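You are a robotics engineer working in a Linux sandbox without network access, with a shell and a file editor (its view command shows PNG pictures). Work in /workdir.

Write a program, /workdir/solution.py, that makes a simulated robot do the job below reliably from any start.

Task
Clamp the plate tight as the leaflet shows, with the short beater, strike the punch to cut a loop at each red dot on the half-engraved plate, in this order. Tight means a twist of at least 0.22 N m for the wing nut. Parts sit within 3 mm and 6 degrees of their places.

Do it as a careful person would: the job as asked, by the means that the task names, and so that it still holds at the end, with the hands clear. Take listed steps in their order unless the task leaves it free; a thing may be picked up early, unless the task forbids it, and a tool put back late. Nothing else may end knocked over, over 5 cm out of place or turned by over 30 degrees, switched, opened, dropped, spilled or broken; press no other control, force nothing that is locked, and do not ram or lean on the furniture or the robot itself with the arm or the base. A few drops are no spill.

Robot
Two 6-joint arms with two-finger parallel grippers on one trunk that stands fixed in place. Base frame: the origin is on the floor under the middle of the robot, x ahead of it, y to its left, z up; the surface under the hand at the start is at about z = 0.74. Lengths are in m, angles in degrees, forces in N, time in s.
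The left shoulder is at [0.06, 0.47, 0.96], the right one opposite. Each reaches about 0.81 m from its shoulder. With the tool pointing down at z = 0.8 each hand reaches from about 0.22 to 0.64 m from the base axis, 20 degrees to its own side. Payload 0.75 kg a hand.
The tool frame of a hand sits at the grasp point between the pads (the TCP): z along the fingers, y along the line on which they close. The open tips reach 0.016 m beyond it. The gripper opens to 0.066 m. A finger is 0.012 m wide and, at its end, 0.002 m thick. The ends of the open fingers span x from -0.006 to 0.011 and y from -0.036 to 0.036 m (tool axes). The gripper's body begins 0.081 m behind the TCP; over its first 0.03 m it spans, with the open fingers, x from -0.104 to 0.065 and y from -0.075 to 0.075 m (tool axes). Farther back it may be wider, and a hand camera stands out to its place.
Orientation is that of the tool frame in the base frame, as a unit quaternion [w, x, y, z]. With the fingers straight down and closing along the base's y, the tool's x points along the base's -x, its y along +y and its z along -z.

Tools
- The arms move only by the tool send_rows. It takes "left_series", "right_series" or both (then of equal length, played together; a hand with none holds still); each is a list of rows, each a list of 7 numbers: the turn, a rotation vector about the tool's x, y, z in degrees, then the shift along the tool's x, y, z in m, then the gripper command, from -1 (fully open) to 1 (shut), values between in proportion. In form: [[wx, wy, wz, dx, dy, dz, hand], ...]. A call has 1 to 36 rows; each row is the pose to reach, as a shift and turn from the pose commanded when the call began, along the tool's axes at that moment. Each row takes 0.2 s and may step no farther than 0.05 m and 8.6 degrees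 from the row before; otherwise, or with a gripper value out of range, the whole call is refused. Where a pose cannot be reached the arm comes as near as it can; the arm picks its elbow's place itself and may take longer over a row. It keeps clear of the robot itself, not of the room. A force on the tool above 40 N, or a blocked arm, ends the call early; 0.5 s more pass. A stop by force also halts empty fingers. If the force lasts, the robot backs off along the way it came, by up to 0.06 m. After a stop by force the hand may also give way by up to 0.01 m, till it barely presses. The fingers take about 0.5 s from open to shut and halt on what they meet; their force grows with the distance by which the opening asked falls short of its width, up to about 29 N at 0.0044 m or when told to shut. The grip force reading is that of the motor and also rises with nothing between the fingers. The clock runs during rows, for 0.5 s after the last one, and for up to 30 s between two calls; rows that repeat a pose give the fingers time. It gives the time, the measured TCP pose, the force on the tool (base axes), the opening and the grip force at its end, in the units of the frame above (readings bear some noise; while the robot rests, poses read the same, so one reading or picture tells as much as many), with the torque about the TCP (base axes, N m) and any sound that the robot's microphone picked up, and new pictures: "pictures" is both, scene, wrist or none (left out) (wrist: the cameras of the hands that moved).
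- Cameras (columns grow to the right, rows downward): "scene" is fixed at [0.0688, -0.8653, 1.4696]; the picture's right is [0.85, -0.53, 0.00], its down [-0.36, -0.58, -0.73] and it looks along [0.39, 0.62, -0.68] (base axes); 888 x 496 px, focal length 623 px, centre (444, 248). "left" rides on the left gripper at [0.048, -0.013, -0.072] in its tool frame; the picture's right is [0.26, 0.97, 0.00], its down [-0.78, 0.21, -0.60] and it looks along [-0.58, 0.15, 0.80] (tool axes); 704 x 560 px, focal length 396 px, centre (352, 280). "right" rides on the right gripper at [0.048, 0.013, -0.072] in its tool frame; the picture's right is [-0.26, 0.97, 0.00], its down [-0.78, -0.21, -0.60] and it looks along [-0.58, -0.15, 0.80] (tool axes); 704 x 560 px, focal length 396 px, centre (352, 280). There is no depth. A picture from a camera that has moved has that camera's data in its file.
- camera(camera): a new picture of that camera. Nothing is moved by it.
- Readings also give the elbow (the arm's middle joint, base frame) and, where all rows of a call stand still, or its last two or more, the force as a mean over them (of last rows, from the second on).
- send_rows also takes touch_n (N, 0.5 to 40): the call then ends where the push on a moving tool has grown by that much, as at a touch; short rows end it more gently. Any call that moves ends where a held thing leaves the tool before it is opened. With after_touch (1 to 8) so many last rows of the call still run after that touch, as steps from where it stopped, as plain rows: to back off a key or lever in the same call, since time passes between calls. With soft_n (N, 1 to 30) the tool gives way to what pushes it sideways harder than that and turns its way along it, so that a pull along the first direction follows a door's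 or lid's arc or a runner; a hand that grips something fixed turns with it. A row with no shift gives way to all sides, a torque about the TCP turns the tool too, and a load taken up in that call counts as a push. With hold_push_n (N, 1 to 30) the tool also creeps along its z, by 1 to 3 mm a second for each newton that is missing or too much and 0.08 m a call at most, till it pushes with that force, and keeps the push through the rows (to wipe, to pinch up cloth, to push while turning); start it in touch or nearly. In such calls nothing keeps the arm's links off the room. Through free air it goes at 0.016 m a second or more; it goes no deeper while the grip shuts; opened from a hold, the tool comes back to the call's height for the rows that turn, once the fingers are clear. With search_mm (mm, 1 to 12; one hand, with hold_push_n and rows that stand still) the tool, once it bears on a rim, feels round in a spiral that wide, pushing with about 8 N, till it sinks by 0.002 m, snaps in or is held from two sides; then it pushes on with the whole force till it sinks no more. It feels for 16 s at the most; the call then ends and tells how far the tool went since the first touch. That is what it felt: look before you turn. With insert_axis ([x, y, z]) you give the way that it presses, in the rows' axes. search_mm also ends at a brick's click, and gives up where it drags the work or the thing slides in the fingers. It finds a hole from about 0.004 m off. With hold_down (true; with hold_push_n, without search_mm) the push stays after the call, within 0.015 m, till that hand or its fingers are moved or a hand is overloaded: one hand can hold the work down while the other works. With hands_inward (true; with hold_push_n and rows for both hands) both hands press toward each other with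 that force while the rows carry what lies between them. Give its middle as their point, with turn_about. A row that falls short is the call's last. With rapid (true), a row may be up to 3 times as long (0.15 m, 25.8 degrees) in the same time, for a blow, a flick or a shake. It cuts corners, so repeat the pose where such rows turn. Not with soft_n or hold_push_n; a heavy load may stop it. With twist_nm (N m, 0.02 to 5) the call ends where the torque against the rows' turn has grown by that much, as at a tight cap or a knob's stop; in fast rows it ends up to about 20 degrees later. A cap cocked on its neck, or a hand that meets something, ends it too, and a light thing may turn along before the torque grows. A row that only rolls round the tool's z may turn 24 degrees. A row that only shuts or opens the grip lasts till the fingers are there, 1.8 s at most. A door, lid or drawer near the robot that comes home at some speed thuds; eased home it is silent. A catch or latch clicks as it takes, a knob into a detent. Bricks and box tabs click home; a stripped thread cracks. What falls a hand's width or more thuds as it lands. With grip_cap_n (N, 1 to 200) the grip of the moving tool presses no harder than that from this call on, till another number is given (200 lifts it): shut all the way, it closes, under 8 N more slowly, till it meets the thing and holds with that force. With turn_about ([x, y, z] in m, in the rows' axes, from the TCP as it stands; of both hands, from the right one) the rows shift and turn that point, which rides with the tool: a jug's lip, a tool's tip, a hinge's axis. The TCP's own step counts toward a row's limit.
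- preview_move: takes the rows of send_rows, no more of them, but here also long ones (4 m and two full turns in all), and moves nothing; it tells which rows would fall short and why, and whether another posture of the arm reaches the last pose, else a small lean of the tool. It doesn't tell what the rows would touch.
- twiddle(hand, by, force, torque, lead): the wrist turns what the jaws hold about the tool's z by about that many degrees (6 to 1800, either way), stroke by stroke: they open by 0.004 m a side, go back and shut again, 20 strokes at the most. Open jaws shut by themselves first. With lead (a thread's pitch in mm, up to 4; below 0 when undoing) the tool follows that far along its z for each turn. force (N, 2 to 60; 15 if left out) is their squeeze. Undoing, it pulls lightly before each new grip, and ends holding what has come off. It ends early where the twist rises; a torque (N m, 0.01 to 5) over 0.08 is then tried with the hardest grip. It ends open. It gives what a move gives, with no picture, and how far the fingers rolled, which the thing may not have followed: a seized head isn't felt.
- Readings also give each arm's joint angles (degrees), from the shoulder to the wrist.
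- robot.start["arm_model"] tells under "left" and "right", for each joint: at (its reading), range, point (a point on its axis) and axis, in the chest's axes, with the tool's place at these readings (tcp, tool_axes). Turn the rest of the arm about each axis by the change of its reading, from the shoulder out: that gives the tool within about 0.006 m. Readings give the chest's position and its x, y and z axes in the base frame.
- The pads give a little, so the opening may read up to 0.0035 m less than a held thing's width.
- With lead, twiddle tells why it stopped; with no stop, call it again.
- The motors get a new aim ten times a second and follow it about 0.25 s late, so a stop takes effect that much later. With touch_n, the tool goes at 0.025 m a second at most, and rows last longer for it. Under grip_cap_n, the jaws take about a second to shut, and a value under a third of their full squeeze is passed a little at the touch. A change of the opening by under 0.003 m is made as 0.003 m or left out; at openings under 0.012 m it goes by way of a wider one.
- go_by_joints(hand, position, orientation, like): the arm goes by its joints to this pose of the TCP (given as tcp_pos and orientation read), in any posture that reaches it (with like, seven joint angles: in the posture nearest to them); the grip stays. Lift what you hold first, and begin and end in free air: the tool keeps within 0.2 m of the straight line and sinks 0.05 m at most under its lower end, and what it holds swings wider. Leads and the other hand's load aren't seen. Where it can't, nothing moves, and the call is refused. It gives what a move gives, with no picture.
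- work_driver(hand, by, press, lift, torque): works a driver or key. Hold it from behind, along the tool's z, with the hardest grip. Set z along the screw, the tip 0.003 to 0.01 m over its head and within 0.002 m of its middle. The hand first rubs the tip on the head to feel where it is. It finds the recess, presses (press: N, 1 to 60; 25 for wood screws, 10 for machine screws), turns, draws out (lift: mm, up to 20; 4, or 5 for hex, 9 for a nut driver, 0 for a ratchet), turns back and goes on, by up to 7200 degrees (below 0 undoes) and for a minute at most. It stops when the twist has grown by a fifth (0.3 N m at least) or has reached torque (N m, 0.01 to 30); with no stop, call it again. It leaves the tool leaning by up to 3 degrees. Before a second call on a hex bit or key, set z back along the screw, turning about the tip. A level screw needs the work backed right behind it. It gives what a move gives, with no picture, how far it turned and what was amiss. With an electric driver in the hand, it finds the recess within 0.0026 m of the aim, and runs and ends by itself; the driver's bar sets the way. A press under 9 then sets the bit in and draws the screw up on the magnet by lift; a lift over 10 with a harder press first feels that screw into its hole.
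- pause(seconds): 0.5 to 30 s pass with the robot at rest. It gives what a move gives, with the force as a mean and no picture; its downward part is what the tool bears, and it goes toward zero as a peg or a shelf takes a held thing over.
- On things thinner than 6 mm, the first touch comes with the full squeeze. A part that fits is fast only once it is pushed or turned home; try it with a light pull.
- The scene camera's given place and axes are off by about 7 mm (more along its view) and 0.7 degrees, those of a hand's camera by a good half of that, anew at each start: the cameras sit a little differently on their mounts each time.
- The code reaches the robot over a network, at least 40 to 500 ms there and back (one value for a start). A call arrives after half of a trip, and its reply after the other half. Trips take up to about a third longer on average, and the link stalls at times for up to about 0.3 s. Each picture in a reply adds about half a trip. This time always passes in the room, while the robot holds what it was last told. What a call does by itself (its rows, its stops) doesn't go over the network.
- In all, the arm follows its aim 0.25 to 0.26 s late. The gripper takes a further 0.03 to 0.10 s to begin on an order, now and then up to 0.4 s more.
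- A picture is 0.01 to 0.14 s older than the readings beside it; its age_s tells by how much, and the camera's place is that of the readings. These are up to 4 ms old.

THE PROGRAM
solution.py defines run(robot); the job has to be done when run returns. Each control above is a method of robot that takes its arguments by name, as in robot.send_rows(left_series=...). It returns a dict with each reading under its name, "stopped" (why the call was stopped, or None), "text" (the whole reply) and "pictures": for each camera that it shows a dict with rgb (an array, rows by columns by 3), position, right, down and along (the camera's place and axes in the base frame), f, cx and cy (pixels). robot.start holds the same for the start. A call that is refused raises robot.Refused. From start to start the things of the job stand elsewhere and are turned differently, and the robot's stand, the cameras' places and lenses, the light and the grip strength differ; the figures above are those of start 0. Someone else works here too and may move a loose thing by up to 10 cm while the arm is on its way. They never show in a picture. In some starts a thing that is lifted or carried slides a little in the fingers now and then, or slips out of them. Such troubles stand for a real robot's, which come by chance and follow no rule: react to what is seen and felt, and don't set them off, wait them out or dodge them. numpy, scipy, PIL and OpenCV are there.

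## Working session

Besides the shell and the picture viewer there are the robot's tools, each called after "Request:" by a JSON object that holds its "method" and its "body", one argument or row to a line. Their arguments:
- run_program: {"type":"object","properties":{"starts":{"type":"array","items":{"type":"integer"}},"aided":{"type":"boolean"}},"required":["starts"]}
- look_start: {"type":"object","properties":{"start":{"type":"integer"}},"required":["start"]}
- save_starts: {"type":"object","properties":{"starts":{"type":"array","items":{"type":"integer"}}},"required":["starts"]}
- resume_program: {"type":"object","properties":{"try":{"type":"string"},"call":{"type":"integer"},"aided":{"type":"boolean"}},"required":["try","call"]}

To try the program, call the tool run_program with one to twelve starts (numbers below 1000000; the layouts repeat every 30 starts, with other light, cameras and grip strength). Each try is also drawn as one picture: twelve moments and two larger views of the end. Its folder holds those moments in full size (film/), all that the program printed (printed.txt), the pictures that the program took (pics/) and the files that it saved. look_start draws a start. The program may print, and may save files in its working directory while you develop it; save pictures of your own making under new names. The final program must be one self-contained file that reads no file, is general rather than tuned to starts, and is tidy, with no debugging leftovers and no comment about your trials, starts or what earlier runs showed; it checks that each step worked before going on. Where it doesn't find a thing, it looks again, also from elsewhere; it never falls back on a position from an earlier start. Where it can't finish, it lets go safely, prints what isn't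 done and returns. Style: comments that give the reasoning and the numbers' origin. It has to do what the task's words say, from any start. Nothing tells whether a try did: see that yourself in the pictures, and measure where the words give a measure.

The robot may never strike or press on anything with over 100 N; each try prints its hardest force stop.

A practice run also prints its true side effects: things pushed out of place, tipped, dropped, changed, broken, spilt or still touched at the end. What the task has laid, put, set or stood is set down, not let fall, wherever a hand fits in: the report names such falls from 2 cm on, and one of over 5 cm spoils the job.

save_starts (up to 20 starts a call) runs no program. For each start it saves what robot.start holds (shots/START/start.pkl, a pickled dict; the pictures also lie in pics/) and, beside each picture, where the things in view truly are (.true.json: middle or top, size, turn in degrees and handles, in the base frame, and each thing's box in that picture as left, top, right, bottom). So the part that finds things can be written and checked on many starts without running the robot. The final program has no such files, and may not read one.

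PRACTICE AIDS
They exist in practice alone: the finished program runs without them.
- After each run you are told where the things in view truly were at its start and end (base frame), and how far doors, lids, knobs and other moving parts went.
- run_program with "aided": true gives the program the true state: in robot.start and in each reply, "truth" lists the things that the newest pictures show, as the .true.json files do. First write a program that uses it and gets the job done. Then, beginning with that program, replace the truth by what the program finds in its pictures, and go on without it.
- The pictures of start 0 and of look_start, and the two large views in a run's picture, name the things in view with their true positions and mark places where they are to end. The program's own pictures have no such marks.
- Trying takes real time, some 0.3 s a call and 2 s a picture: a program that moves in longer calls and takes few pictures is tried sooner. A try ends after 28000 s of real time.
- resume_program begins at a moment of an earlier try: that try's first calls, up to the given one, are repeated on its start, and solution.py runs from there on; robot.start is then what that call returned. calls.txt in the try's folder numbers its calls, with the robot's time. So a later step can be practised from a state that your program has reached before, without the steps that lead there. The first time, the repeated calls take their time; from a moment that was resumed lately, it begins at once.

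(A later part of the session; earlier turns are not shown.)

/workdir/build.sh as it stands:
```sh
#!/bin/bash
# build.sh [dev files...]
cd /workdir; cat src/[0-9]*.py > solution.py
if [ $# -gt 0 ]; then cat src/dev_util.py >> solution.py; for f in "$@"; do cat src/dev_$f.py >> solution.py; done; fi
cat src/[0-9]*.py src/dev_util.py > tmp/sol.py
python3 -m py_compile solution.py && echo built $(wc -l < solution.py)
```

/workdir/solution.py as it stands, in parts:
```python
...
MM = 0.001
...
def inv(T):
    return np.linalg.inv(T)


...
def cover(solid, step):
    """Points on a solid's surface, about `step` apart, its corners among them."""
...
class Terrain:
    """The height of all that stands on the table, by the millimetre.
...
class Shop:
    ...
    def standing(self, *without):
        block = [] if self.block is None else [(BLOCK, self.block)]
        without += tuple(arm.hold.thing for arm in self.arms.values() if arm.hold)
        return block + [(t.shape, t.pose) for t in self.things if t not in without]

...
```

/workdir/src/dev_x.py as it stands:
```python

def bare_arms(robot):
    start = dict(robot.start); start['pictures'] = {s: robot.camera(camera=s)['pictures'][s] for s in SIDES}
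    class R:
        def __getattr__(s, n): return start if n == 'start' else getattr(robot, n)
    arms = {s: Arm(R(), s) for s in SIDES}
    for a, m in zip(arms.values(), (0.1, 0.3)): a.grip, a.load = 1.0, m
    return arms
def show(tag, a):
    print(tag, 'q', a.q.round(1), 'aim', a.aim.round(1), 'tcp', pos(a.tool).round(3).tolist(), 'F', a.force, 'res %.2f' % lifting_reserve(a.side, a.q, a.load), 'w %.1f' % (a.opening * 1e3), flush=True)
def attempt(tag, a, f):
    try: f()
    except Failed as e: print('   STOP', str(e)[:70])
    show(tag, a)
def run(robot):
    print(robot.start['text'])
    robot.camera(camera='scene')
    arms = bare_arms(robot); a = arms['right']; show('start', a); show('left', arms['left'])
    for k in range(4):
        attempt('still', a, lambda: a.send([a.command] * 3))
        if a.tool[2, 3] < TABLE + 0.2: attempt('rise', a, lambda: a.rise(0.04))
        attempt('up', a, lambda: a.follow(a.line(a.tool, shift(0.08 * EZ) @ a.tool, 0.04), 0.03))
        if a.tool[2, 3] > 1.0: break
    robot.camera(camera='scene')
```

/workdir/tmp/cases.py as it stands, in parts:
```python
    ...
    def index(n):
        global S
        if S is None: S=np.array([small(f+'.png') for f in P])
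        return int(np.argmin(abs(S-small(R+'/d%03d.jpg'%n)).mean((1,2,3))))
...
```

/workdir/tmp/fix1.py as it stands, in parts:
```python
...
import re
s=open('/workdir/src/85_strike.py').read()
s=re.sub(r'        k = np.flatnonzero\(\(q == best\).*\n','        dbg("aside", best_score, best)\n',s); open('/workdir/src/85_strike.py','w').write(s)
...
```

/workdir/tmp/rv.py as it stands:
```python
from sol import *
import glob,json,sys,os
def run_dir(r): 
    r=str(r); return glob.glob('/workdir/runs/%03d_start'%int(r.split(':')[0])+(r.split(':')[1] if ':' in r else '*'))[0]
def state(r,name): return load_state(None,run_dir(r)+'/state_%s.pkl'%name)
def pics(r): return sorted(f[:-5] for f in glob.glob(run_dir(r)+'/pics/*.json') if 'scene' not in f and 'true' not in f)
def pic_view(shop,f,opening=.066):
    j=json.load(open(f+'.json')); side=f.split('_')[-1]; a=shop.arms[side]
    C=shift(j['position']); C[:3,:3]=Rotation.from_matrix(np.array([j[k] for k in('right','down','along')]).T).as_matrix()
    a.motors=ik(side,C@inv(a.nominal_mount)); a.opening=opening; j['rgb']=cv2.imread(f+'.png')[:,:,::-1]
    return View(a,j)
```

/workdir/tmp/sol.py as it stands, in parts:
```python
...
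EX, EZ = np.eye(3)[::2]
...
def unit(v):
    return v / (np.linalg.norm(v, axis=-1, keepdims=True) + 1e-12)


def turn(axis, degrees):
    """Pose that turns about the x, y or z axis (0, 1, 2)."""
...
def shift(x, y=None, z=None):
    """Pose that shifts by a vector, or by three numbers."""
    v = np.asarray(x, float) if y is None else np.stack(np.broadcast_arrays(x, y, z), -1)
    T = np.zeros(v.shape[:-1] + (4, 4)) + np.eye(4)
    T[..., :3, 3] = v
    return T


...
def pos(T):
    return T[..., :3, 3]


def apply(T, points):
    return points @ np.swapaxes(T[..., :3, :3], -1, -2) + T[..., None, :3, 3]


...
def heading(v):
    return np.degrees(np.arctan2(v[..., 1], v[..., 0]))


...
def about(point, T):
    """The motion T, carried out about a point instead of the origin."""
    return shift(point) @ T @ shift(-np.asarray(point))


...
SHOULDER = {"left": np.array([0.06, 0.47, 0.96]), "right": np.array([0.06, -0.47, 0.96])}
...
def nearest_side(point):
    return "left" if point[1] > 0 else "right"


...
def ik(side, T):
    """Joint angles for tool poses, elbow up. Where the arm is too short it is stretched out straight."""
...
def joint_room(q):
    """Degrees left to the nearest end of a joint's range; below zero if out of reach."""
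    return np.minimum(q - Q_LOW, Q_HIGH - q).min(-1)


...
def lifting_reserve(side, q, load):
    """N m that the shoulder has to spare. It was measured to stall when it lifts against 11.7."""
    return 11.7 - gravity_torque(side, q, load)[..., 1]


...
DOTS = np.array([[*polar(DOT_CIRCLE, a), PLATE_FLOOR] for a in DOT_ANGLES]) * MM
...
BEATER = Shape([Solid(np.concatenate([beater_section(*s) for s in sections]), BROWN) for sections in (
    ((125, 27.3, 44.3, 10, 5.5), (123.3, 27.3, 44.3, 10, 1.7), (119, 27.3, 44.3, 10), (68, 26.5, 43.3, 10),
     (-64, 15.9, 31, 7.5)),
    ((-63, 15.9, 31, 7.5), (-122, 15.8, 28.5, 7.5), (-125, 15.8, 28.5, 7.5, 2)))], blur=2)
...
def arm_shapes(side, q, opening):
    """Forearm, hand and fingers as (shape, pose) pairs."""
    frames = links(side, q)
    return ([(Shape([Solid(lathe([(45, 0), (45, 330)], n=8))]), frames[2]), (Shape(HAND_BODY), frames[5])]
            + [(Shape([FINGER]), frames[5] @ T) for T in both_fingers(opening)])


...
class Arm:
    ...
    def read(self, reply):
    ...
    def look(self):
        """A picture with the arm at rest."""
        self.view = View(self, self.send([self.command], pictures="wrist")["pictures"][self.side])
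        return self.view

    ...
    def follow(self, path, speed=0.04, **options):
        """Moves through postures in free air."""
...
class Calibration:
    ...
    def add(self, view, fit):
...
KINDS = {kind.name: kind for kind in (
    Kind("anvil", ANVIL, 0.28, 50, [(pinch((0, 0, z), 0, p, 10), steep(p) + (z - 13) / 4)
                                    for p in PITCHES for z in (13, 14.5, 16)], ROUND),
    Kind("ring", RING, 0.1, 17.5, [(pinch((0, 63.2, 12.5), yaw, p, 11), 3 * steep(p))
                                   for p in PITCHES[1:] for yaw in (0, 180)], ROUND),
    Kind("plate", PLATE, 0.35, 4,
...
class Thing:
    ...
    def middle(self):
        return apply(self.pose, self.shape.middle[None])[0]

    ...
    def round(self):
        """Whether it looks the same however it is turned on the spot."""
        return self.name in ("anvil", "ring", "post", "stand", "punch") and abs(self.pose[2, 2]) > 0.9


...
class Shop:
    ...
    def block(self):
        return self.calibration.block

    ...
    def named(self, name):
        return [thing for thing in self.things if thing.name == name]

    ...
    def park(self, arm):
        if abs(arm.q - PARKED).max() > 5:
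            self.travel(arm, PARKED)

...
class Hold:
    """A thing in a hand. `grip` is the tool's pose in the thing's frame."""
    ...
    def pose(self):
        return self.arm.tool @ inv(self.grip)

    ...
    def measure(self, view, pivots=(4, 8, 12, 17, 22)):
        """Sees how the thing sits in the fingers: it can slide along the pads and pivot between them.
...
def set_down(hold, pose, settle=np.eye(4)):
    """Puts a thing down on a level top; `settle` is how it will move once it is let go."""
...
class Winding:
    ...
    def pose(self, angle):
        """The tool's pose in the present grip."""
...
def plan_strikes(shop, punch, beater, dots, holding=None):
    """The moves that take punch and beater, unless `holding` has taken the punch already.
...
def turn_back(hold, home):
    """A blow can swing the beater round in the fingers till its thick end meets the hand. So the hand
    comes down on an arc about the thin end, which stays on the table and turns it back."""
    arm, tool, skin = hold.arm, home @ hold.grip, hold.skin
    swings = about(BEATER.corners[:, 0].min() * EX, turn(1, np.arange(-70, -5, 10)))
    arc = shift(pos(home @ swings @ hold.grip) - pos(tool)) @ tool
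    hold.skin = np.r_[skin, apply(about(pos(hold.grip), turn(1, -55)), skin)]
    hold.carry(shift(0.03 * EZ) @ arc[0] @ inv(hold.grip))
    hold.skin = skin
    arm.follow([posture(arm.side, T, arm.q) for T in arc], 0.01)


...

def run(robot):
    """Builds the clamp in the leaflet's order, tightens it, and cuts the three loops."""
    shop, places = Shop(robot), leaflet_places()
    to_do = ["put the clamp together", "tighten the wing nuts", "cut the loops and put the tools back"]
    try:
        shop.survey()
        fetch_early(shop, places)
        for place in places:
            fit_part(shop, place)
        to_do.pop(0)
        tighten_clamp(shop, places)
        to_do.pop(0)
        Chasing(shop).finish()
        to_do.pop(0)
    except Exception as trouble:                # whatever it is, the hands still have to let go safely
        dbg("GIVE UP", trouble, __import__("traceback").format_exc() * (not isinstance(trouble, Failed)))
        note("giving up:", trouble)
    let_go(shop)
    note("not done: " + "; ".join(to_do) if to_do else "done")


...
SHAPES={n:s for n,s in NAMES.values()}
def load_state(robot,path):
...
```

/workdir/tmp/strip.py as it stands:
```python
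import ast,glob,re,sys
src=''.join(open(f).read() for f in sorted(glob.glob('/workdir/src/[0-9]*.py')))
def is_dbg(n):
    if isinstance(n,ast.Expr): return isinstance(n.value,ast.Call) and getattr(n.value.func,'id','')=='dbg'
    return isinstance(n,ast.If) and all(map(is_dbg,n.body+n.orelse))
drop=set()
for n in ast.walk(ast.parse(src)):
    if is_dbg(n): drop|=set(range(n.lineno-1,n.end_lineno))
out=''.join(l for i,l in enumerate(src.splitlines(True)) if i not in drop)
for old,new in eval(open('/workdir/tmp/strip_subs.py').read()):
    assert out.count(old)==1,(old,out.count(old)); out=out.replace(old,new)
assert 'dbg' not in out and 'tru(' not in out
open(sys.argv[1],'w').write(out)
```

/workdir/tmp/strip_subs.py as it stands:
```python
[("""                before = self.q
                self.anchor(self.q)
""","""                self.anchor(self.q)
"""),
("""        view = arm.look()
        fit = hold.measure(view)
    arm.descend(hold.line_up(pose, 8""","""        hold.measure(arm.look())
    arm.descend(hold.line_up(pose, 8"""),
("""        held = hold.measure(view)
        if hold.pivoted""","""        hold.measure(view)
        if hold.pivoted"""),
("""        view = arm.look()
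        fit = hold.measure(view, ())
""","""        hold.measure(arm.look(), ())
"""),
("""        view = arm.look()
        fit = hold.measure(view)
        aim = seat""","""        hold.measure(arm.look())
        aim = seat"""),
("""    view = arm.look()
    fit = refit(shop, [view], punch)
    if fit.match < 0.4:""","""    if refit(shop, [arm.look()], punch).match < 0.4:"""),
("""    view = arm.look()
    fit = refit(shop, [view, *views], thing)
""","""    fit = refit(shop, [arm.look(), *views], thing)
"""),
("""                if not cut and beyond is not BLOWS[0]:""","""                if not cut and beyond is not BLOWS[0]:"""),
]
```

```bash
cd /workdir; python3 - <<'EOF'
from PIL import Image, ImageDraw
import glob
runs=[r for r in sorted(glob.glob('runs/089_start*')) if '419' not in r]
for name,part in (('a',runs[:3]),('b',runs[3:6]),('c',runs[6:])):
    M=Image.new('RGB',(1280,1200))
    for k,r in enumerate(part):
        im=Image.open(r+'/film.png').convert('RGB').crop((0,600,1280,1000))
        ImageDraw.Draw(im).text((4,4),r[-3:],fill='white')
        M.paste(im,(0,400*k))
    M.save(f'tmp/end89{name}.png')
EOF
ls runs/090_start419 runs/090_start419/film runs/090_start419/pics | head -40
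```

```text
runs/090_start419:
calls.txt
film
film.png
log.txt
pics
printed.txt
solution.py

runs/090_start419/film:
00_0s.png
01_59s.png
02_177s.png
03_276s.png
04_430s.png
05_663s.png
06_1032s.png
07_1270s.png
08_1561s.png
09_1919s.png
10_2492s.png
11_2719s.png

runs/090_start419/pics:
1637_scene.json
1637_scene.png
1638_left.json
1638_left.png
1639_right.json
1639_right.png
1658_scene.json
1658_scene.png
```

View /workdir/tmp/end89a.png

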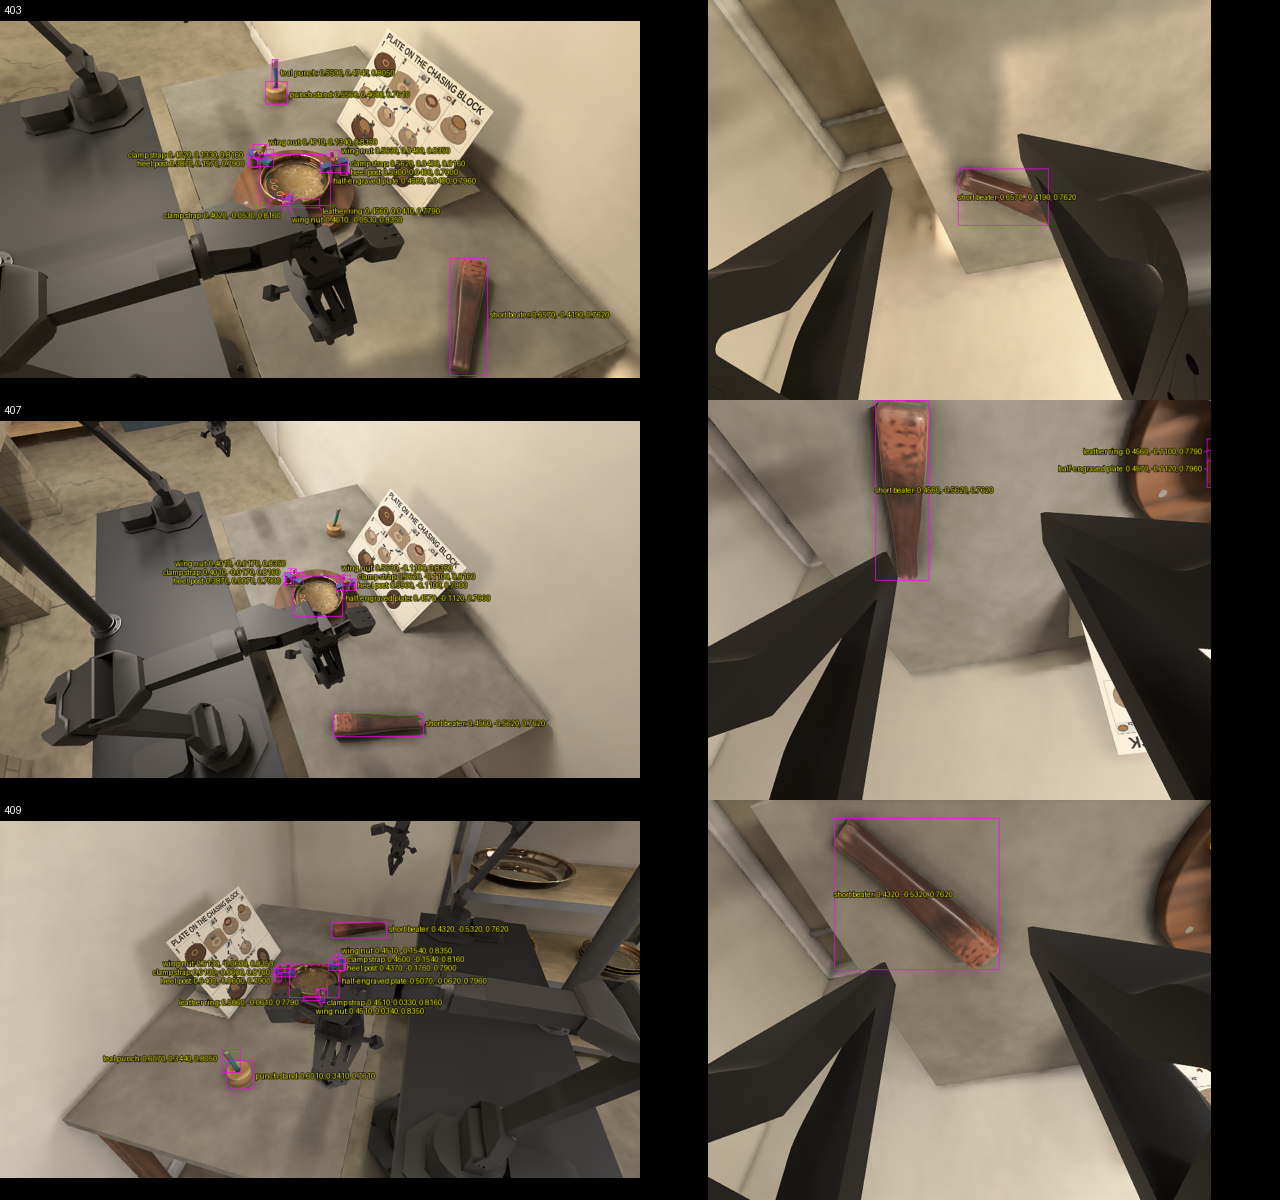

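View /workdir/tmp/end89b.png

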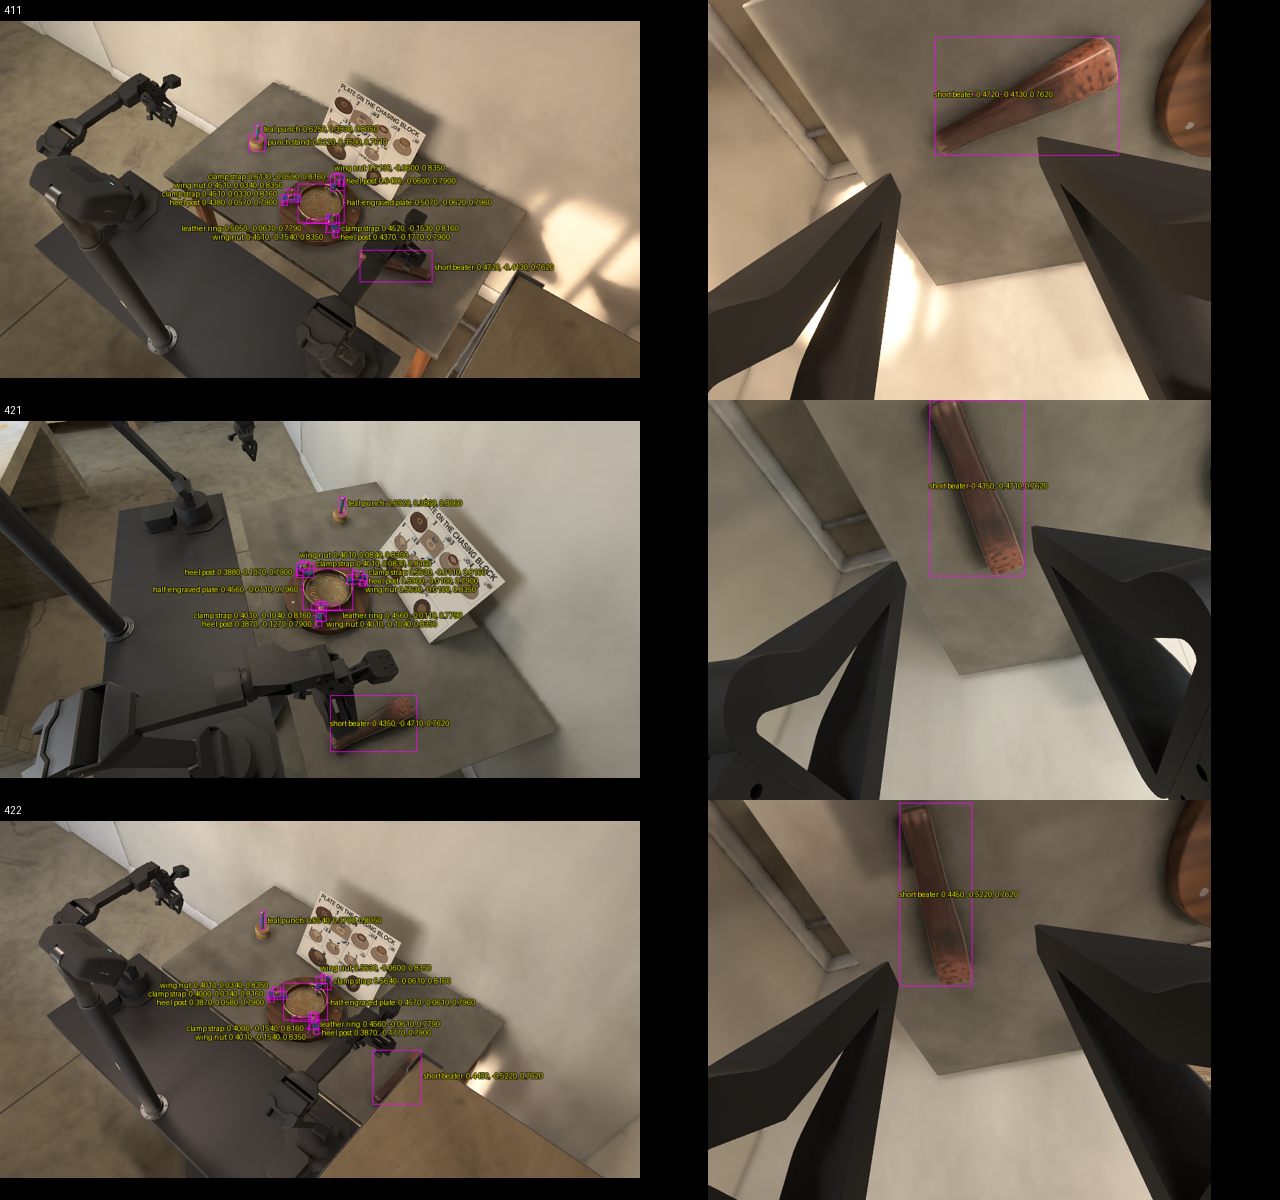

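View /workdir/tmp/end89c.png

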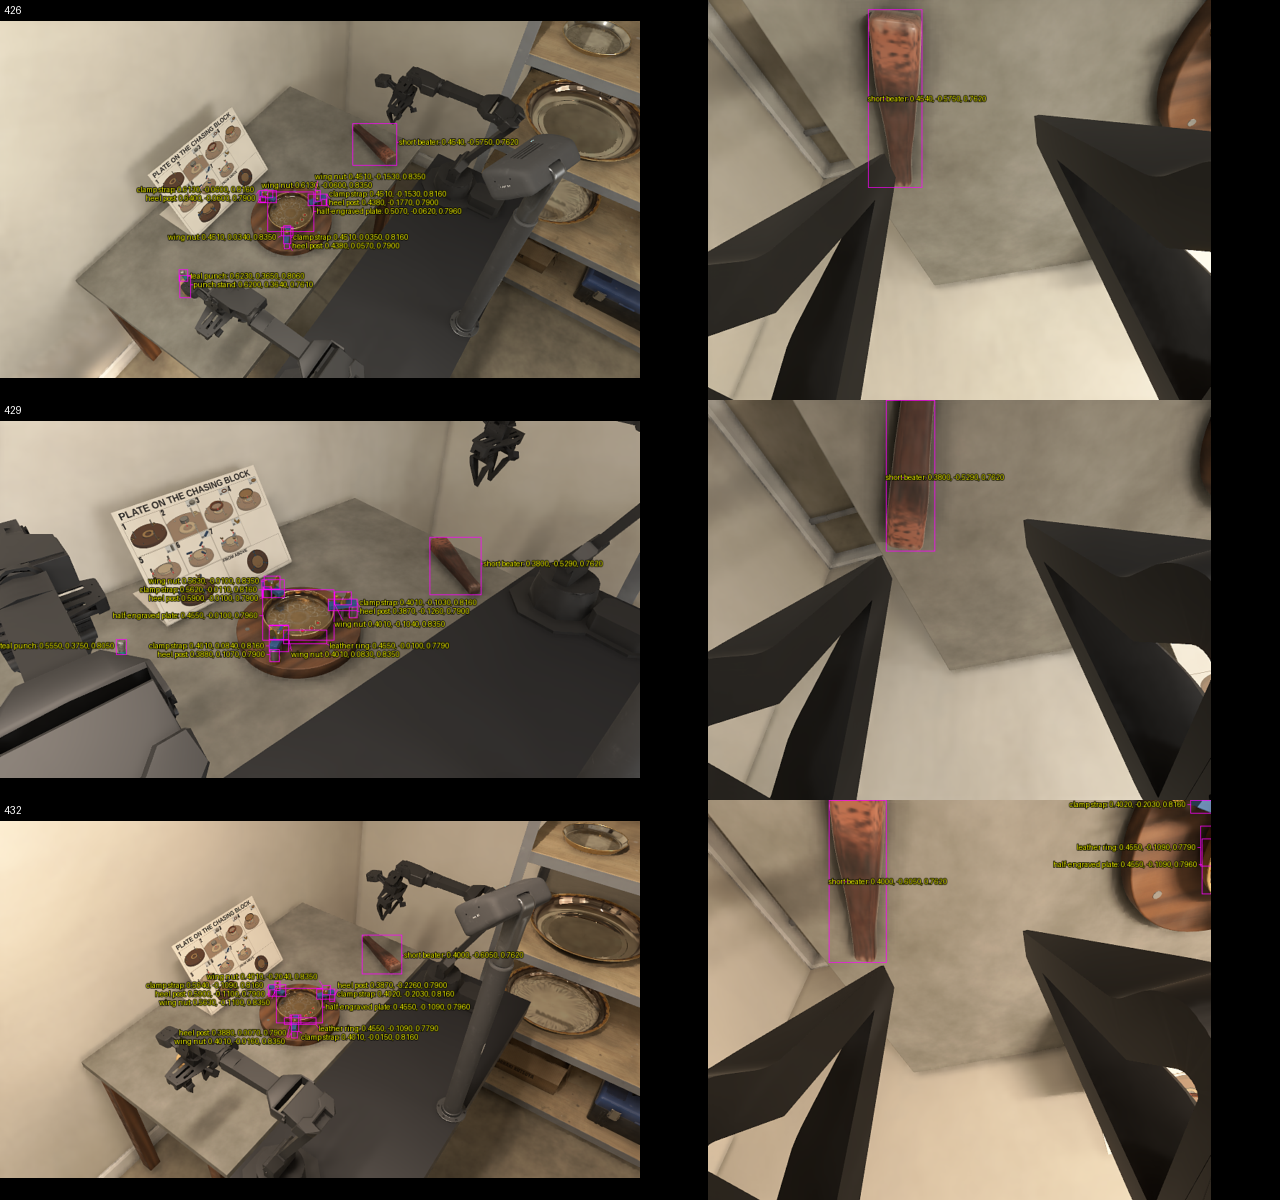

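View /workdir/runs/090_start419/pics/1639_right.png

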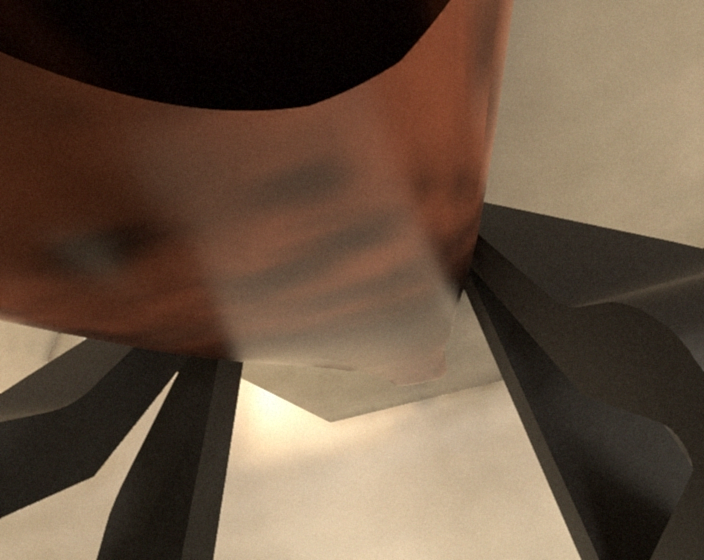

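```bash
cd /workdir; sed -n '/^class Hold/,/def carry/p' src/75_handle.py; cd tmp; cat > arc.py <<'EOF'
from rv import *
seen=set()
for d in sorted(glob.glob('/workdir/runs/08[3-8]_start*'))[::-1]:
    n=int(d.split('start')[-1])
    if n%30 in seen or not os.path.exists(d+'/state_tight.pkl'): continue
    try: shop=load_state(None,d+'/state_tight.pkl')
    except Exception as e: print(d,e); continue
    seen.add(n%30)
    b=shop.named('beater')[0]; home=b.pose; side=nearest_side(b.middle); best=[]
    for grip in KINDS['beater'].grips:
        tool=home@grip
        if joint_room(ik(side,tool)+[0,-1.3,4,0,0,0])<1.5: continue
        swings = about(BEATER.corners[:, 0].min() * EX, turn(1, np.arange(-70, -5, 10)))
        arc = shift(pos(home @ swings @ grip) - pos(tool)) @ tool
        q=ik(side,arc); best.append((lifting_reserve(side,ik(side,tool),.3),lifting_reserve(side,q,.3).min(),joint_room(q).min()))
    best=np.array(best)
    print(n,n%30,side,b.middle.round(3).tolist(),round(float(heading(home[:3,0]))),'home res',best[:,0].min().round(2),best[:,0].max().round(2),'arc res',best[:,1].min().round(2),best[:,1].max().round(2),'room',best[:,2].min().round(),best[:,2].max().round())
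EOF
timeout 60 python3 arc.py
```

```text
class Hold:
    """A thing in a hand. `grip` is the tool's pose in the thing's frame."""

    def __init__(self, shop, arm, thing, kind, grip):
        self.shop, self.arm, self.thing, self.kind, self.grip = shop, arm, thing, kind, grip
        self.skin = np.concatenate([cover(solid, 8 * MM) for solid in thing.shape.solids])
        self.origin, self.taken = thing.pose, arm.tool      # where it was taken, and the hand's pose then
        self.settled = grip                     # the grip since the thing was last seen to shift

    @property
    def pose(self):
        return self.arm.tool @ inv(self.grip)

    @property
    def load(self):
        """Points of the thing in the tool's frame."""
        return apply(inv(self.grip), self.skin)

    @property
    def pivoted(self):
        """Whether the thing has turned so far between the pads that the plan for it may not hold."""
        return angle_between(self.grip[:3, 2], (inv(self.origin) @ self.taken)[:3, 2]) > 12

    @property
    def firm(self):
        """Whether the thing still keeps the fingers apart; the pads give by up to 3.5 mm."""
        return self.arm.opening > self.kind.width * 0.6 - 2 * MM

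    def check(self):
        if not self.firm:
            raise Lost(f"the {self.thing.name} is not in the hand")

    def lift(self, height):
        arm = self.arm
        arm.hold = self
        dbg("width", arm.opening)
        self.check()
        arm.load = self.kind.mass
        arm.rise(height, 0.01)
        dbg("lifted", self.thing, gravity_torque(arm.side, arm.q, arm.load)[1], gravity_torque(arm.side, arm.q, 0)[1], (arm.motors - arm.command_q)[1:3], arm.force)
        self.check()
        return self

    def measure(self, view, pivots=(4, 8, 12, 17, 22)):
        """Sees how the thing sits in the fingers: it can slide along the pads and pivot between them.

        Every picture shows it from the same side, so the fits start from the same grip; one after
        the other they would creep along the line of sight.
        """
        self.check()
        if self.thing.name == "plate":          # the short arc of its rim that shows fits any pivot
            pivots = ()
        starts = itertools.chain(
            [view.tool @ inv(self.settled), view.tool @ inv(self.grip)],
            (view.tool @ turn(1, sign * a) @ inv(self.grip) for a in pivots for sign in (-1, 1)),
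            (shift(-slide * MM * EZ) @ view.tool @ inv(self.grip) for slide in (5, 10)))
        # The fit turns the thing about its own origin, so the pivot between the pads is moved there.
        A = np.eye(6)
        A[:3, 3:] = np.cross(np.eye(3), pos(view.tool - view.tool @ inv(self.grip))).T
        prior, fits = A.T @ freedom(*self.kind.play, view.tool) @ A, []
        others = self.shop.solids(pos(self.pose))
        for start in starts:
            fits.append(fit_shape([view], self.kind.held_shape, start, prior, (24, 16, 10, 6, 4, 3, 3), others))
            if fits[-1].match > 0.7:
                break
        # Only a clearly better fit is believed over the one that stays near the last grip.
        fit = max(fits, key=lambda fit: fit.match + 0.15 * (fit is fits[0]))
        if fit.match > 0.45:
            self.grip = inv(fit.pose) @ view.tool
            if fit is not fits[0]:
                self.settled = self.grip
        return fit

    def carry(self, pose):
335 5 right [0.457, -0.523, 0.761] 0 home res 1.28 4.84 arc res 1.44 5.12 room -5.0 36.0
330 0 right [0.459, -0.567, 0.764] -177 home res 1.74 5.17 arc res 0.27 3.77 room -15.0 32.0
328 28 right [0.497, -0.478, 0.762] -168 home res 1.22 4.73 arc res 0.11 3.21 room -15.0 29.0
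325 25 right [0.452, -0.427, 0.761] -1 home res 1.38 3.96 arc res 1.54 4.21 room 14.0 36.0
324 24 right [0.523, -0.478, 0.763] 149 home res 0.82 4.05 arc res 0.08 2.76 room -18.0 26.0
323 23 right [0.647, -0.434, 0.764] 175 home res 0.02 1.64 arc res -0.77 -0.35 room -9.0 9.0
322 22 right [0.553, -0.438, 0.762] 74 home res 0.6 2.06 arc res 0.7 2.16 room 5.0 30.0
318 18 right [0.455, -0.443, 0.762] 93 home res 3.1 3.72 arc res 2.97 3.84 room 27.0 38.0
315 15 right [0.508, -0.479, 0.761] 36 home res 0.71 3.68 arc res 0.84 3.9 room 5.0 34.0
314 14 right [0.502, -0.427, 0.762] -1 home res 0.82 4.04 arc res 0.97 4.29 room -7.0 35.0
313 13 right [0.654, -0.421, 0.763] 50 home res -0.3 0.79 arc res -0.19 0.92 room 7.0 19.0
237 27 right [0.523, -0.428, 0.761] 2 home res 0.45 3.0 arc res 0.6 3.24 room 6.0 32.0
236 26 right [0.56, -0.441, 0.766] 11 home res 0.28 3.09 arc res 0.42 3.33 room -2.0 31.0
230 20 right [0.42, -0.535, 0.763] 4 home res 1.98 5.45 arc res 2.16 5.75 room 1.0 40.0
226 16 right [0.452, -0.499, 0.762] -38 home res 1.5 4.75 arc res 1.65 5.01 room 7.0 37.0
221 11 right [0.492, -0.555, 0.761] -18 home res 0.89 4.11 arc res 1.05 4.36 room -7.0 35.0
220 10 right [0.554, -0.423, 0.765] 160 home res 0.56 3.54 arc res -0.1 2.07 room -9.0 24.0
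218 8 right [0.527, -0.461, 0.761] -138 home res 0.88 3.66 arc res 0.05 2.66 room -15.0 28.0
213 3 right [0.495, -0.447, 0.762] 2 home res 0.82 3.57 arc res 0.95 3.82 room 6.0 36.0
199 19 right [0.434, -0.533, 0.762] 31 home res 1.87 4.88 arc res 2.03 5.12 room 12.0 40.0
197 17 right [0.438, -0.561, 0.762] 159 home res 2.11 4.72 arc res 0.41 2.84 room -16.0 31.0
192 12 right [0.38, -0.594, 0.762] 153 home res 2.97 5.62 arc res 1.13 3.82 room 3.0 37.0
179 29 right [0.68, -0.54, 0.762] 171 home res -0.21 0.88 arc res -1.02 -0.59 room -9.0 -9.0
159 9 right [0.381, -0.529, 0.76] -27 home res 2.74 6.1 arc res 2.93 6.44 room -2.0 39.0
157 7 right [0.58, -0.503, 0.762] 164 home res 0.41 3.25 arc res -0.3 1.51 room -9.0 16.0
156 6 right [0.437, -0.576, 0.762] 157 home res 2.07 4.68 arc res 0.4 2.81 room -15.0 31.0
154 4 right [0.516, -0.596, 0.762] 163 home res 0.75 3.49 arc res -0.08 1.52 room -15.0 24.0
152 2 right [0.46, -0.522, 0.759] -4 home res 1.18 3.75 arc res 1.33 3.99 room 11.0 34.0
151 1 right [0.447, -0.465, 0.764] 7 home res 1.52 4.11 arc res 1.69 4.37 room 15.0 38.0
```

```bash
cd /workdir; python3 - <<'EOF'
p='src/85_strike.py'; s=open(p).read()
old="""    arc = shift(pos(home @ swings @ hold.grip) - pos(tool)) @ tool
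"""
new=old+"""    # The arc may begin 9 cm beyond the beater's place. If the shoulder could not lift there, it is made nearer.
    for _ in range(15):
        if lifting_reserve(arm.side, ik(arm.side, arc), arm.load).min() < 0.1:
            arc = shift(0.01 * unit((SHOULDER[arm.side] - pos(tool)) * [1, 1, 0])) @ arc
"""
assert s.count(old)==1; open(p,'w').write(s.replace(old,new))
p='src/dev_x.py'; s=open(p).read()
s=s[:s.index('def run(robot)')]+'''
THINGS=%r
BLOCK_POSE=%r
def run(robot):
    arms = bare_arms(robot); a = arms['right']; show('start', a)
    shop = Shop.__new__(Shop); shop.arms = arms; shop.calibration = SimpleNamespace(block=np.array(BLOCK_POSE))
    shop.things = [Thing(n, SHAPES[n], np.array(T)) for n, T in THINGS]
    shop.awkward, shop.rng = [], np.random.default_rng(0)
    shop.waiting, shop.in_the_way = arms['left'], arm_shapes('left', arms['left'].q, 0.01)
    for arm in arms.values(): arm.table_colour = np.array([150, 140, 115.])
    beater, = shop.named('beater'); home = beater.pose.copy(); kind = KINDS['beater']
    a.hold = hold = Hold(shop, a, beater, kind, kind.grips[%d])
    # out of the stall (test only): the wrist draws the load in, then the shoulder lifts
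    q = a.q.copy(); q[2] = 20
    attempt('elbow', a, lambda: a.follow([q], 0.01))
    q = q.copy(); q[4] = 112
    attempt('wrist', a, lambda: a.follow([q], 0.02))
    q = q + [0, -15, 10, 0, 0, 0]
    attempt('shoulder', a, lambda: a.follow([q], 0.02))
    attempt('park', a, lambda: shop.park(a))
    print('match before', hold.measure(a.look()).match); hold.grip = hold.settled = kind.grips[%d]
    attempt('turn_back', a, lambda: turn_back(hold, home))
    print('match after', copy.copy(hold).measure(a.look()).match)
    attempt('set_down', a, lambda: set_down(hold, home))
    a.look()
    attempt('park', a, lambda: shop.park(a))
'''
import sys,os
open('tmp/devx_tpl.txt','w').write(s)
EOF
cp src/dev_x.py tmp/dev_x_old.py; cat src/[0-9]*.py src/dev_util.py > tmp/sol.py; cd tmp; python3 - <<'EOF'
from rv import *
shop=state('83:179','tight'); b,=shop.named('beater'); p,=shop.named('punch'); dots=apply(shop.named('plate')[0].pose,DOTS)
h,s=plan_strikes(shop,p,b,dots); kind=KINDS['beater']
k=int(np.argmin([abs(g-s.grip).sum() for g in kind.grips])); q=ik('right',b.pose@s.grip)
print(k,q,q[1]+q[2]+q[4],lifting_reserve('right',q,.3), (b.pose@s.grip)[:3,3].tolist())
t=open('devx_tpl.txt').read()%([(t.name,t.pose.round(5).tolist()) for t in shop.things],shop.block.round(5).tolist(),k,k)
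open('../src/dev_x.py','w').write(t)
EOF
cd ..; ./build.sh x
```

```text
39 [-6.24 53.06 64.96 -0.82 41.93  2.84] 159.94469415051483 0.36386006210259403 [0.665185806995881, -0.538096568202648, 0.7639589609184103]
built 3321
Traceback (most recent call last):
  File "<stdin>", line 6, in <module>
TypeError: must be real number, not list
```

```bash
cd /workdir/tmp; python3 - <<'EOF'
from rv import *
shop=state('83:179','tight')
t=open('devx_tpl.txt').read()
t=t.replace('THINGS=%r','THINGS='+repr([(x.name,x.pose.round(5).tolist()) for x in shop.things])).replace('BLOCK_POSE=%r','BLOCK_POSE='+repr(shop.block.round(5).tolist())).replace('[%d]','[39]')
open('../src/dev_x.py','w').write(t)
b,=shop.named('beater'); home=b.pose; grip=KINDS['beater'].grips[39]; tool=home@grip
swings = about(BEATER.corners[:, 0].min() * EX, turn(1, np.arange(-70, -5, 10)))
arc = shift(pos(home @ swings @ grip) - pos(tool)) @ tool
print(pos(arc).round(3).tolist(), lifting_reserve('right',ik('right',arc),.3))
for _ in range(15):
    if lifting_reserve('right', ik('right', arc), .3).min() < 0.1:
        arc = shift(0.01 * unit((SHOULDER['right'] - pos(tool)) * [1, 1, 0])) @ arc
print(pos(arc).round(3).tolist(), lifting_reserve('right',ik('right',arc),.3), joint_room(ik('right',arc)))
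EOF
cd ..; grep -n "table_colour" src/[0-9]*.py | cut -c1-140; ./build.sh x
```

```text
[[0.778, -0.556, 0.88], [0.754, -0.552, 0.873], [0.732, -0.549, 0.863], [0.712, -0.546, 0.848], [0.695, -0.543, 0.831], [0.681, -0.541, 0.81], [0.671, -0.539, 0.788]] [-0.77 -0.77 -0.8  -0.51 -0.14  0.12  0.29]
[[0.679, -0.544, 0.88], [0.655, -0.541, 0.873], [0.633, -0.537, 0.863], [0.613, -0.534, 0.848], [0.596, -0.532, 0.831], [0.582, -0.53, 0.81], [0.572, -0.528, 0.788]] [0.28 0.8  1.27 1.66 1.98 2.2  2.32] [22.22 27.66 31.53 29.05 24.14 19.42 14.98]
src/55_search.py:91:            total, weight = total + measure(F, view.arm.table_colour) * seen, weight + seen
src/55_search.py:141:        red = cv2.dilate(features(view.image)[..., 1] - view.arm.table_colour[1], np.ones((7, 7)))
src/55_search.py:152:    tint = np.median(features(sample(view.image, view.project(core))) - view.arm.table_colour, 0)[1:]
src/55_search.py:232:def table_colour(views, block):
src/70_shop.py:203:            arm.table_colour = table_colour(own, self.block)
built 3337
```

Request:
{"method": "resume_program", "body": {
  "try": "089_start419",
  "call": 1567
}}

```text
start 419: the program ran to its end; ended at 2729 s after 21 calls; force stops 1, the hardest at 40 N; side effects: chase punch is still touched; picture: runs/091_start419/film.png
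truly, at the start (base frame, m): round anvil middle [0.53, 0.397, 0.749], turned -75.0 degrees; leather ring middle [0.576, 0.251, 0.749], turned -89.0 degrees; half-engraved plate middle [0.384, 0.248, 0.754], turned -88.0 degrees; heel post middle [0.5, -0.385, 0.76], turned -132.0 degrees; clamp strap middle [0.465, -0.307, 0.746], turned 90.0 degrees; heel post middle [0.376, -0.166, 0.76], turned 17.0 degrees; clamp strap middle [0.367, -0.328, 0.746], turned 61.0 degrees; heel post middle [0.362, -0.253, 0.76], turned 55.0 degrees; clamp strap middle [0.382, -0.48, 0.746], turned 57.0 degrees; wing nut middle [0.742, -0.369, 0.747], turned 91.0 degrees; wing nut middle [0.654, -0.253, 0.747], turned 74.0 degrees; wing nut middle [0.557, -0.335, 0.747], turned 160.0 degrees; short beater middle [0.682, -0.539, 0.762], turned 172.0 degrees
truly, at the end (base frame, m): leather ring middle [0.505, -0.061, 0.779], turned -69.0 degrees; half-engraved plate middle [0.503, -0.062, 0.796], turned -93.0 degrees; heel post middle [0.64, -0.06, 0.79], turned 150.0 degrees; clamp strap middle [0.613, -0.06, 0.816], turned 3.0 degrees; clamp strap middle [0.451, -0.154, 0.816], turned -118.0 degrees; heel post middle [0.438, 0.057, 0.79], turned 102.0 degrees; clamp strap middle [0.452, 0.033, 0.816], turned 123.0 degrees; wing nut middle [0.451, -0.153, 0.835], turned 128.0 degrees; wing nut middle [0.451, 0.033, 0.835], turned 51.0 degrees; wing nut middle [0.613, -0.06, 0.835], turned 103.0 degrees; short beater middle [0.695, -0.537, 0.762], turned 173.0 degrees; teal punch middle [0.458, -0.083, 0.851], turned -113.0 degrees; leaflet middle [0.82, -0.098, 0.873], turned -97.0 degrees; punch stand middle [0.711, 0.265, 0.761], turned -97.0 degrees
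start q [-6.5 68.8 25.1 -0.6 68.   5.8] aim [-6.5 68.8 25.1 -0.6 68.   5.8] tcp [0.718, -0.547, 0.802] F [-14.5   1.2  -2.8] res -0.76 w 49.0
elbow q [-6.5 68.4 20.9 -0.8 67.2  5.8] aim [-6.5 68.8 20.  -0.6 68.   5.8] tcp [0.736, -0.55, 0.835] F [-10.5   0.9  -4.7] res -0.88 w 49.0
wrist q [ -6.6  69.2  20.   -0.6 111.4   5.7] aim [ -6.5  68.8  20.   -0.6 112.    5.8] tcp [0.587, -0.533, 0.828] F [-3.7  0.  -2.1] res 0.08 w 49.0
shoulder q [ -6.5  54.4  30.2  -0.8 112.3   5.7] aim [ -6.5  53.8  30.   -0.6 112.    5.8] tcp [0.576, -0.531, 0.923] F [20.6 -2.2 -2.5] res 0.58 w 48.8
park q [  0.4 -24.4 115.3   0.   80.    0.5] aim [  0. -25. 115.   0.  80.   0.] tcp [0.322, -0.468, 1.056] F [ 7.5 -0.3 -1.1] res 8.49 w 48.8
match before 0.7037037037037037
turn_back q [-6.3 35.1 96.  -1.4 29.3  3.1] aim [-6.2 34.8 96.2 -1.1 29.   3.2] tcp [0.571, -0.529, 0.785] F [ 1.7 -1.2  0.2] res 2.31 w 48.8
match after 0.7105263157894737
set_down q [-6.1 46.9 69.2 -0.7 40.2  2.9] aim [-6.1 46.9 68.9 -0.7 40.6  2.8] tcp [0.666, -0.536, 0.806] F [ 4.5  0.  -5.4] res 2.39 w 50.6
park q [ -0.4 -24.9 115.4   0.2  79.7  -0.3] aim [  0. -25. 115.   0.  80.   0.] tcp [0.322, -0.471, 1.058] F [ 6.6 -1.1  2.3] res 9.30 w 50.6
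```

```bash
cd /workdir; cp tmp/final.py solution.py
```

```text
(no output)
```

```bash
cd /workdir; python3 tmp/strip.py tmp/final2.py && python3 -m py_compile tmp/final2.py && diff runs/089_start403/solution.py tmp/final2.py; python3 tmp/lint.py tmp/final2.py | grep -v ^unused; awk 'length>120' tmp/final2.py | wc -l; grep -n "dbg\|open(\|pickle\|truth" tmp/final2.py | head; cd tmp; cat > arc2.py <<'EOF'
from rv import *
seen=set()
for d in sorted(glob.glob('/workdir/runs/08[3-8]_start*'))[::-1]:
    n=int(d.split('start')[-1])
    if n%30 in seen or not os.path.exists(d+'/state_tight.pkl'): continue
    shop=load_state(None,d+'/state_tight.pkl'); seen.add(n%30)
    b=shop.named('beater')[0]; home=b.pose; side=nearest_side(b.middle); out=[]
    others=Terrain(shop.standing(b)); skin=np.concatenate([cover(s,8*MM) for s in BEATER.solids])
    for grip in KINDS['beater'].grips:
        tool=home@grip
        if joint_room(ik(side,tool)+[0,-1.3,4,0,0,0])<1.5: continue
        swings = about(BEATER.corners[:, 0].min() * EX, turn(1, np.arange(-70, -5, 10)))
        arc = a0 = shift(pos(home @ swings @ grip) - pos(tool)) @ tool
        for _ in range(15):
            if lifting_reserve(side, ik(side, arc), .3).min() < 0.1:
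                arc = shift(0.01 * unit((SHOULDER[side] - pos(tool)) * [1, 1, 0])) @ arc
        m=np.linalg.norm(pos(arc[0]-a0[0]))
        if m>0:
            pts=apply(arc@inv(grip),skin).reshape(-1,3)[:,:2]
            near=min(np.linalg.norm(pts-pos(T@shift(sh.middle))[:2],axis=1).min()-sh.radius for sh,T in shop.standing(b))
            out.append((m,lifting_reserve(side,ik(side,arc),.3).min(),near,pts[:,0].min()))
    if out:
        o=np.array(out); print(n%30,'grips',len(o),'shift<=%.2f res>=%.2f clear>=%.3f xmin %.2f'%(o[:,0].max(),o[:,1].min(),o[:,2].min(),o[:,3].min()))
print(len(seen),'layouts')
EOF
timeout 100 python3 arc2.py; cd ..; python3 - <<'EOF'
from PIL import Image, ImageDraw
c={403:(295,182),407:(318,198),409:(314,183),411:(320,203),421:(327,190),422:(305,201),426:(290,212),429:(297,212),432:(299,205)}
M=Image.new('RGB',(1350,1200))
for k,(n,(x,y)) in enumerate(c.items()):
    im=Image.open(f'runs/089_start{n}/film.png').convert('RGB').crop((x-36,600+y-32,x+36,600+y+32)).resize((450,400),Image.LANCZOS)
    ImageDraw.Draw(im).text((4,4),str(n),fill='white'); M.paste(im,(450*(k%3),400*(k//3)))
M.save('tmp/plates89.png')
EOF
```

```text
2748a2749,2752
>     # The arc may begin 9 cm beyond the beater's place. If the shoulder could not lift there, it is made nearer.
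>     for _ in range(15):
>         if lifting_reserve(arm.side, ik(arm.side, arc), arm.load).min() < 0.1:
>             arc = shift(0.01 * unit((SHOULDER[arm.side] - pos(tool)) * [1, 1, 0])) @ arc
0
24 grips 2 shift<=0.02 res>=0.11 clear>=0.281 xmin 0.39
23 grips 17 shift<=0.11 res>=0.11 clear>=0.257 xmin 0.42
13 grips 6 shift<=0.02 res>=0.10 clear>=0.144 xmin 0.47
10 grips 17 shift<=0.06 res>=0.10 clear>=0.086 xmin 0.37
8 grips 5 shift<=0.01 res>=0.19 clear>=0.001 xmin 0.41
29 grips 9 shift<=0.12 res>=0.11 clear>=0.174 xmin 0.44
7 grips 15 shift<=0.07 res>=0.10 clear>=0.248 xmin 0.39
4 grips 4 shift<=0.02 res>=0.10 clear>=0.271 xmin 0.38
29 layouts
```

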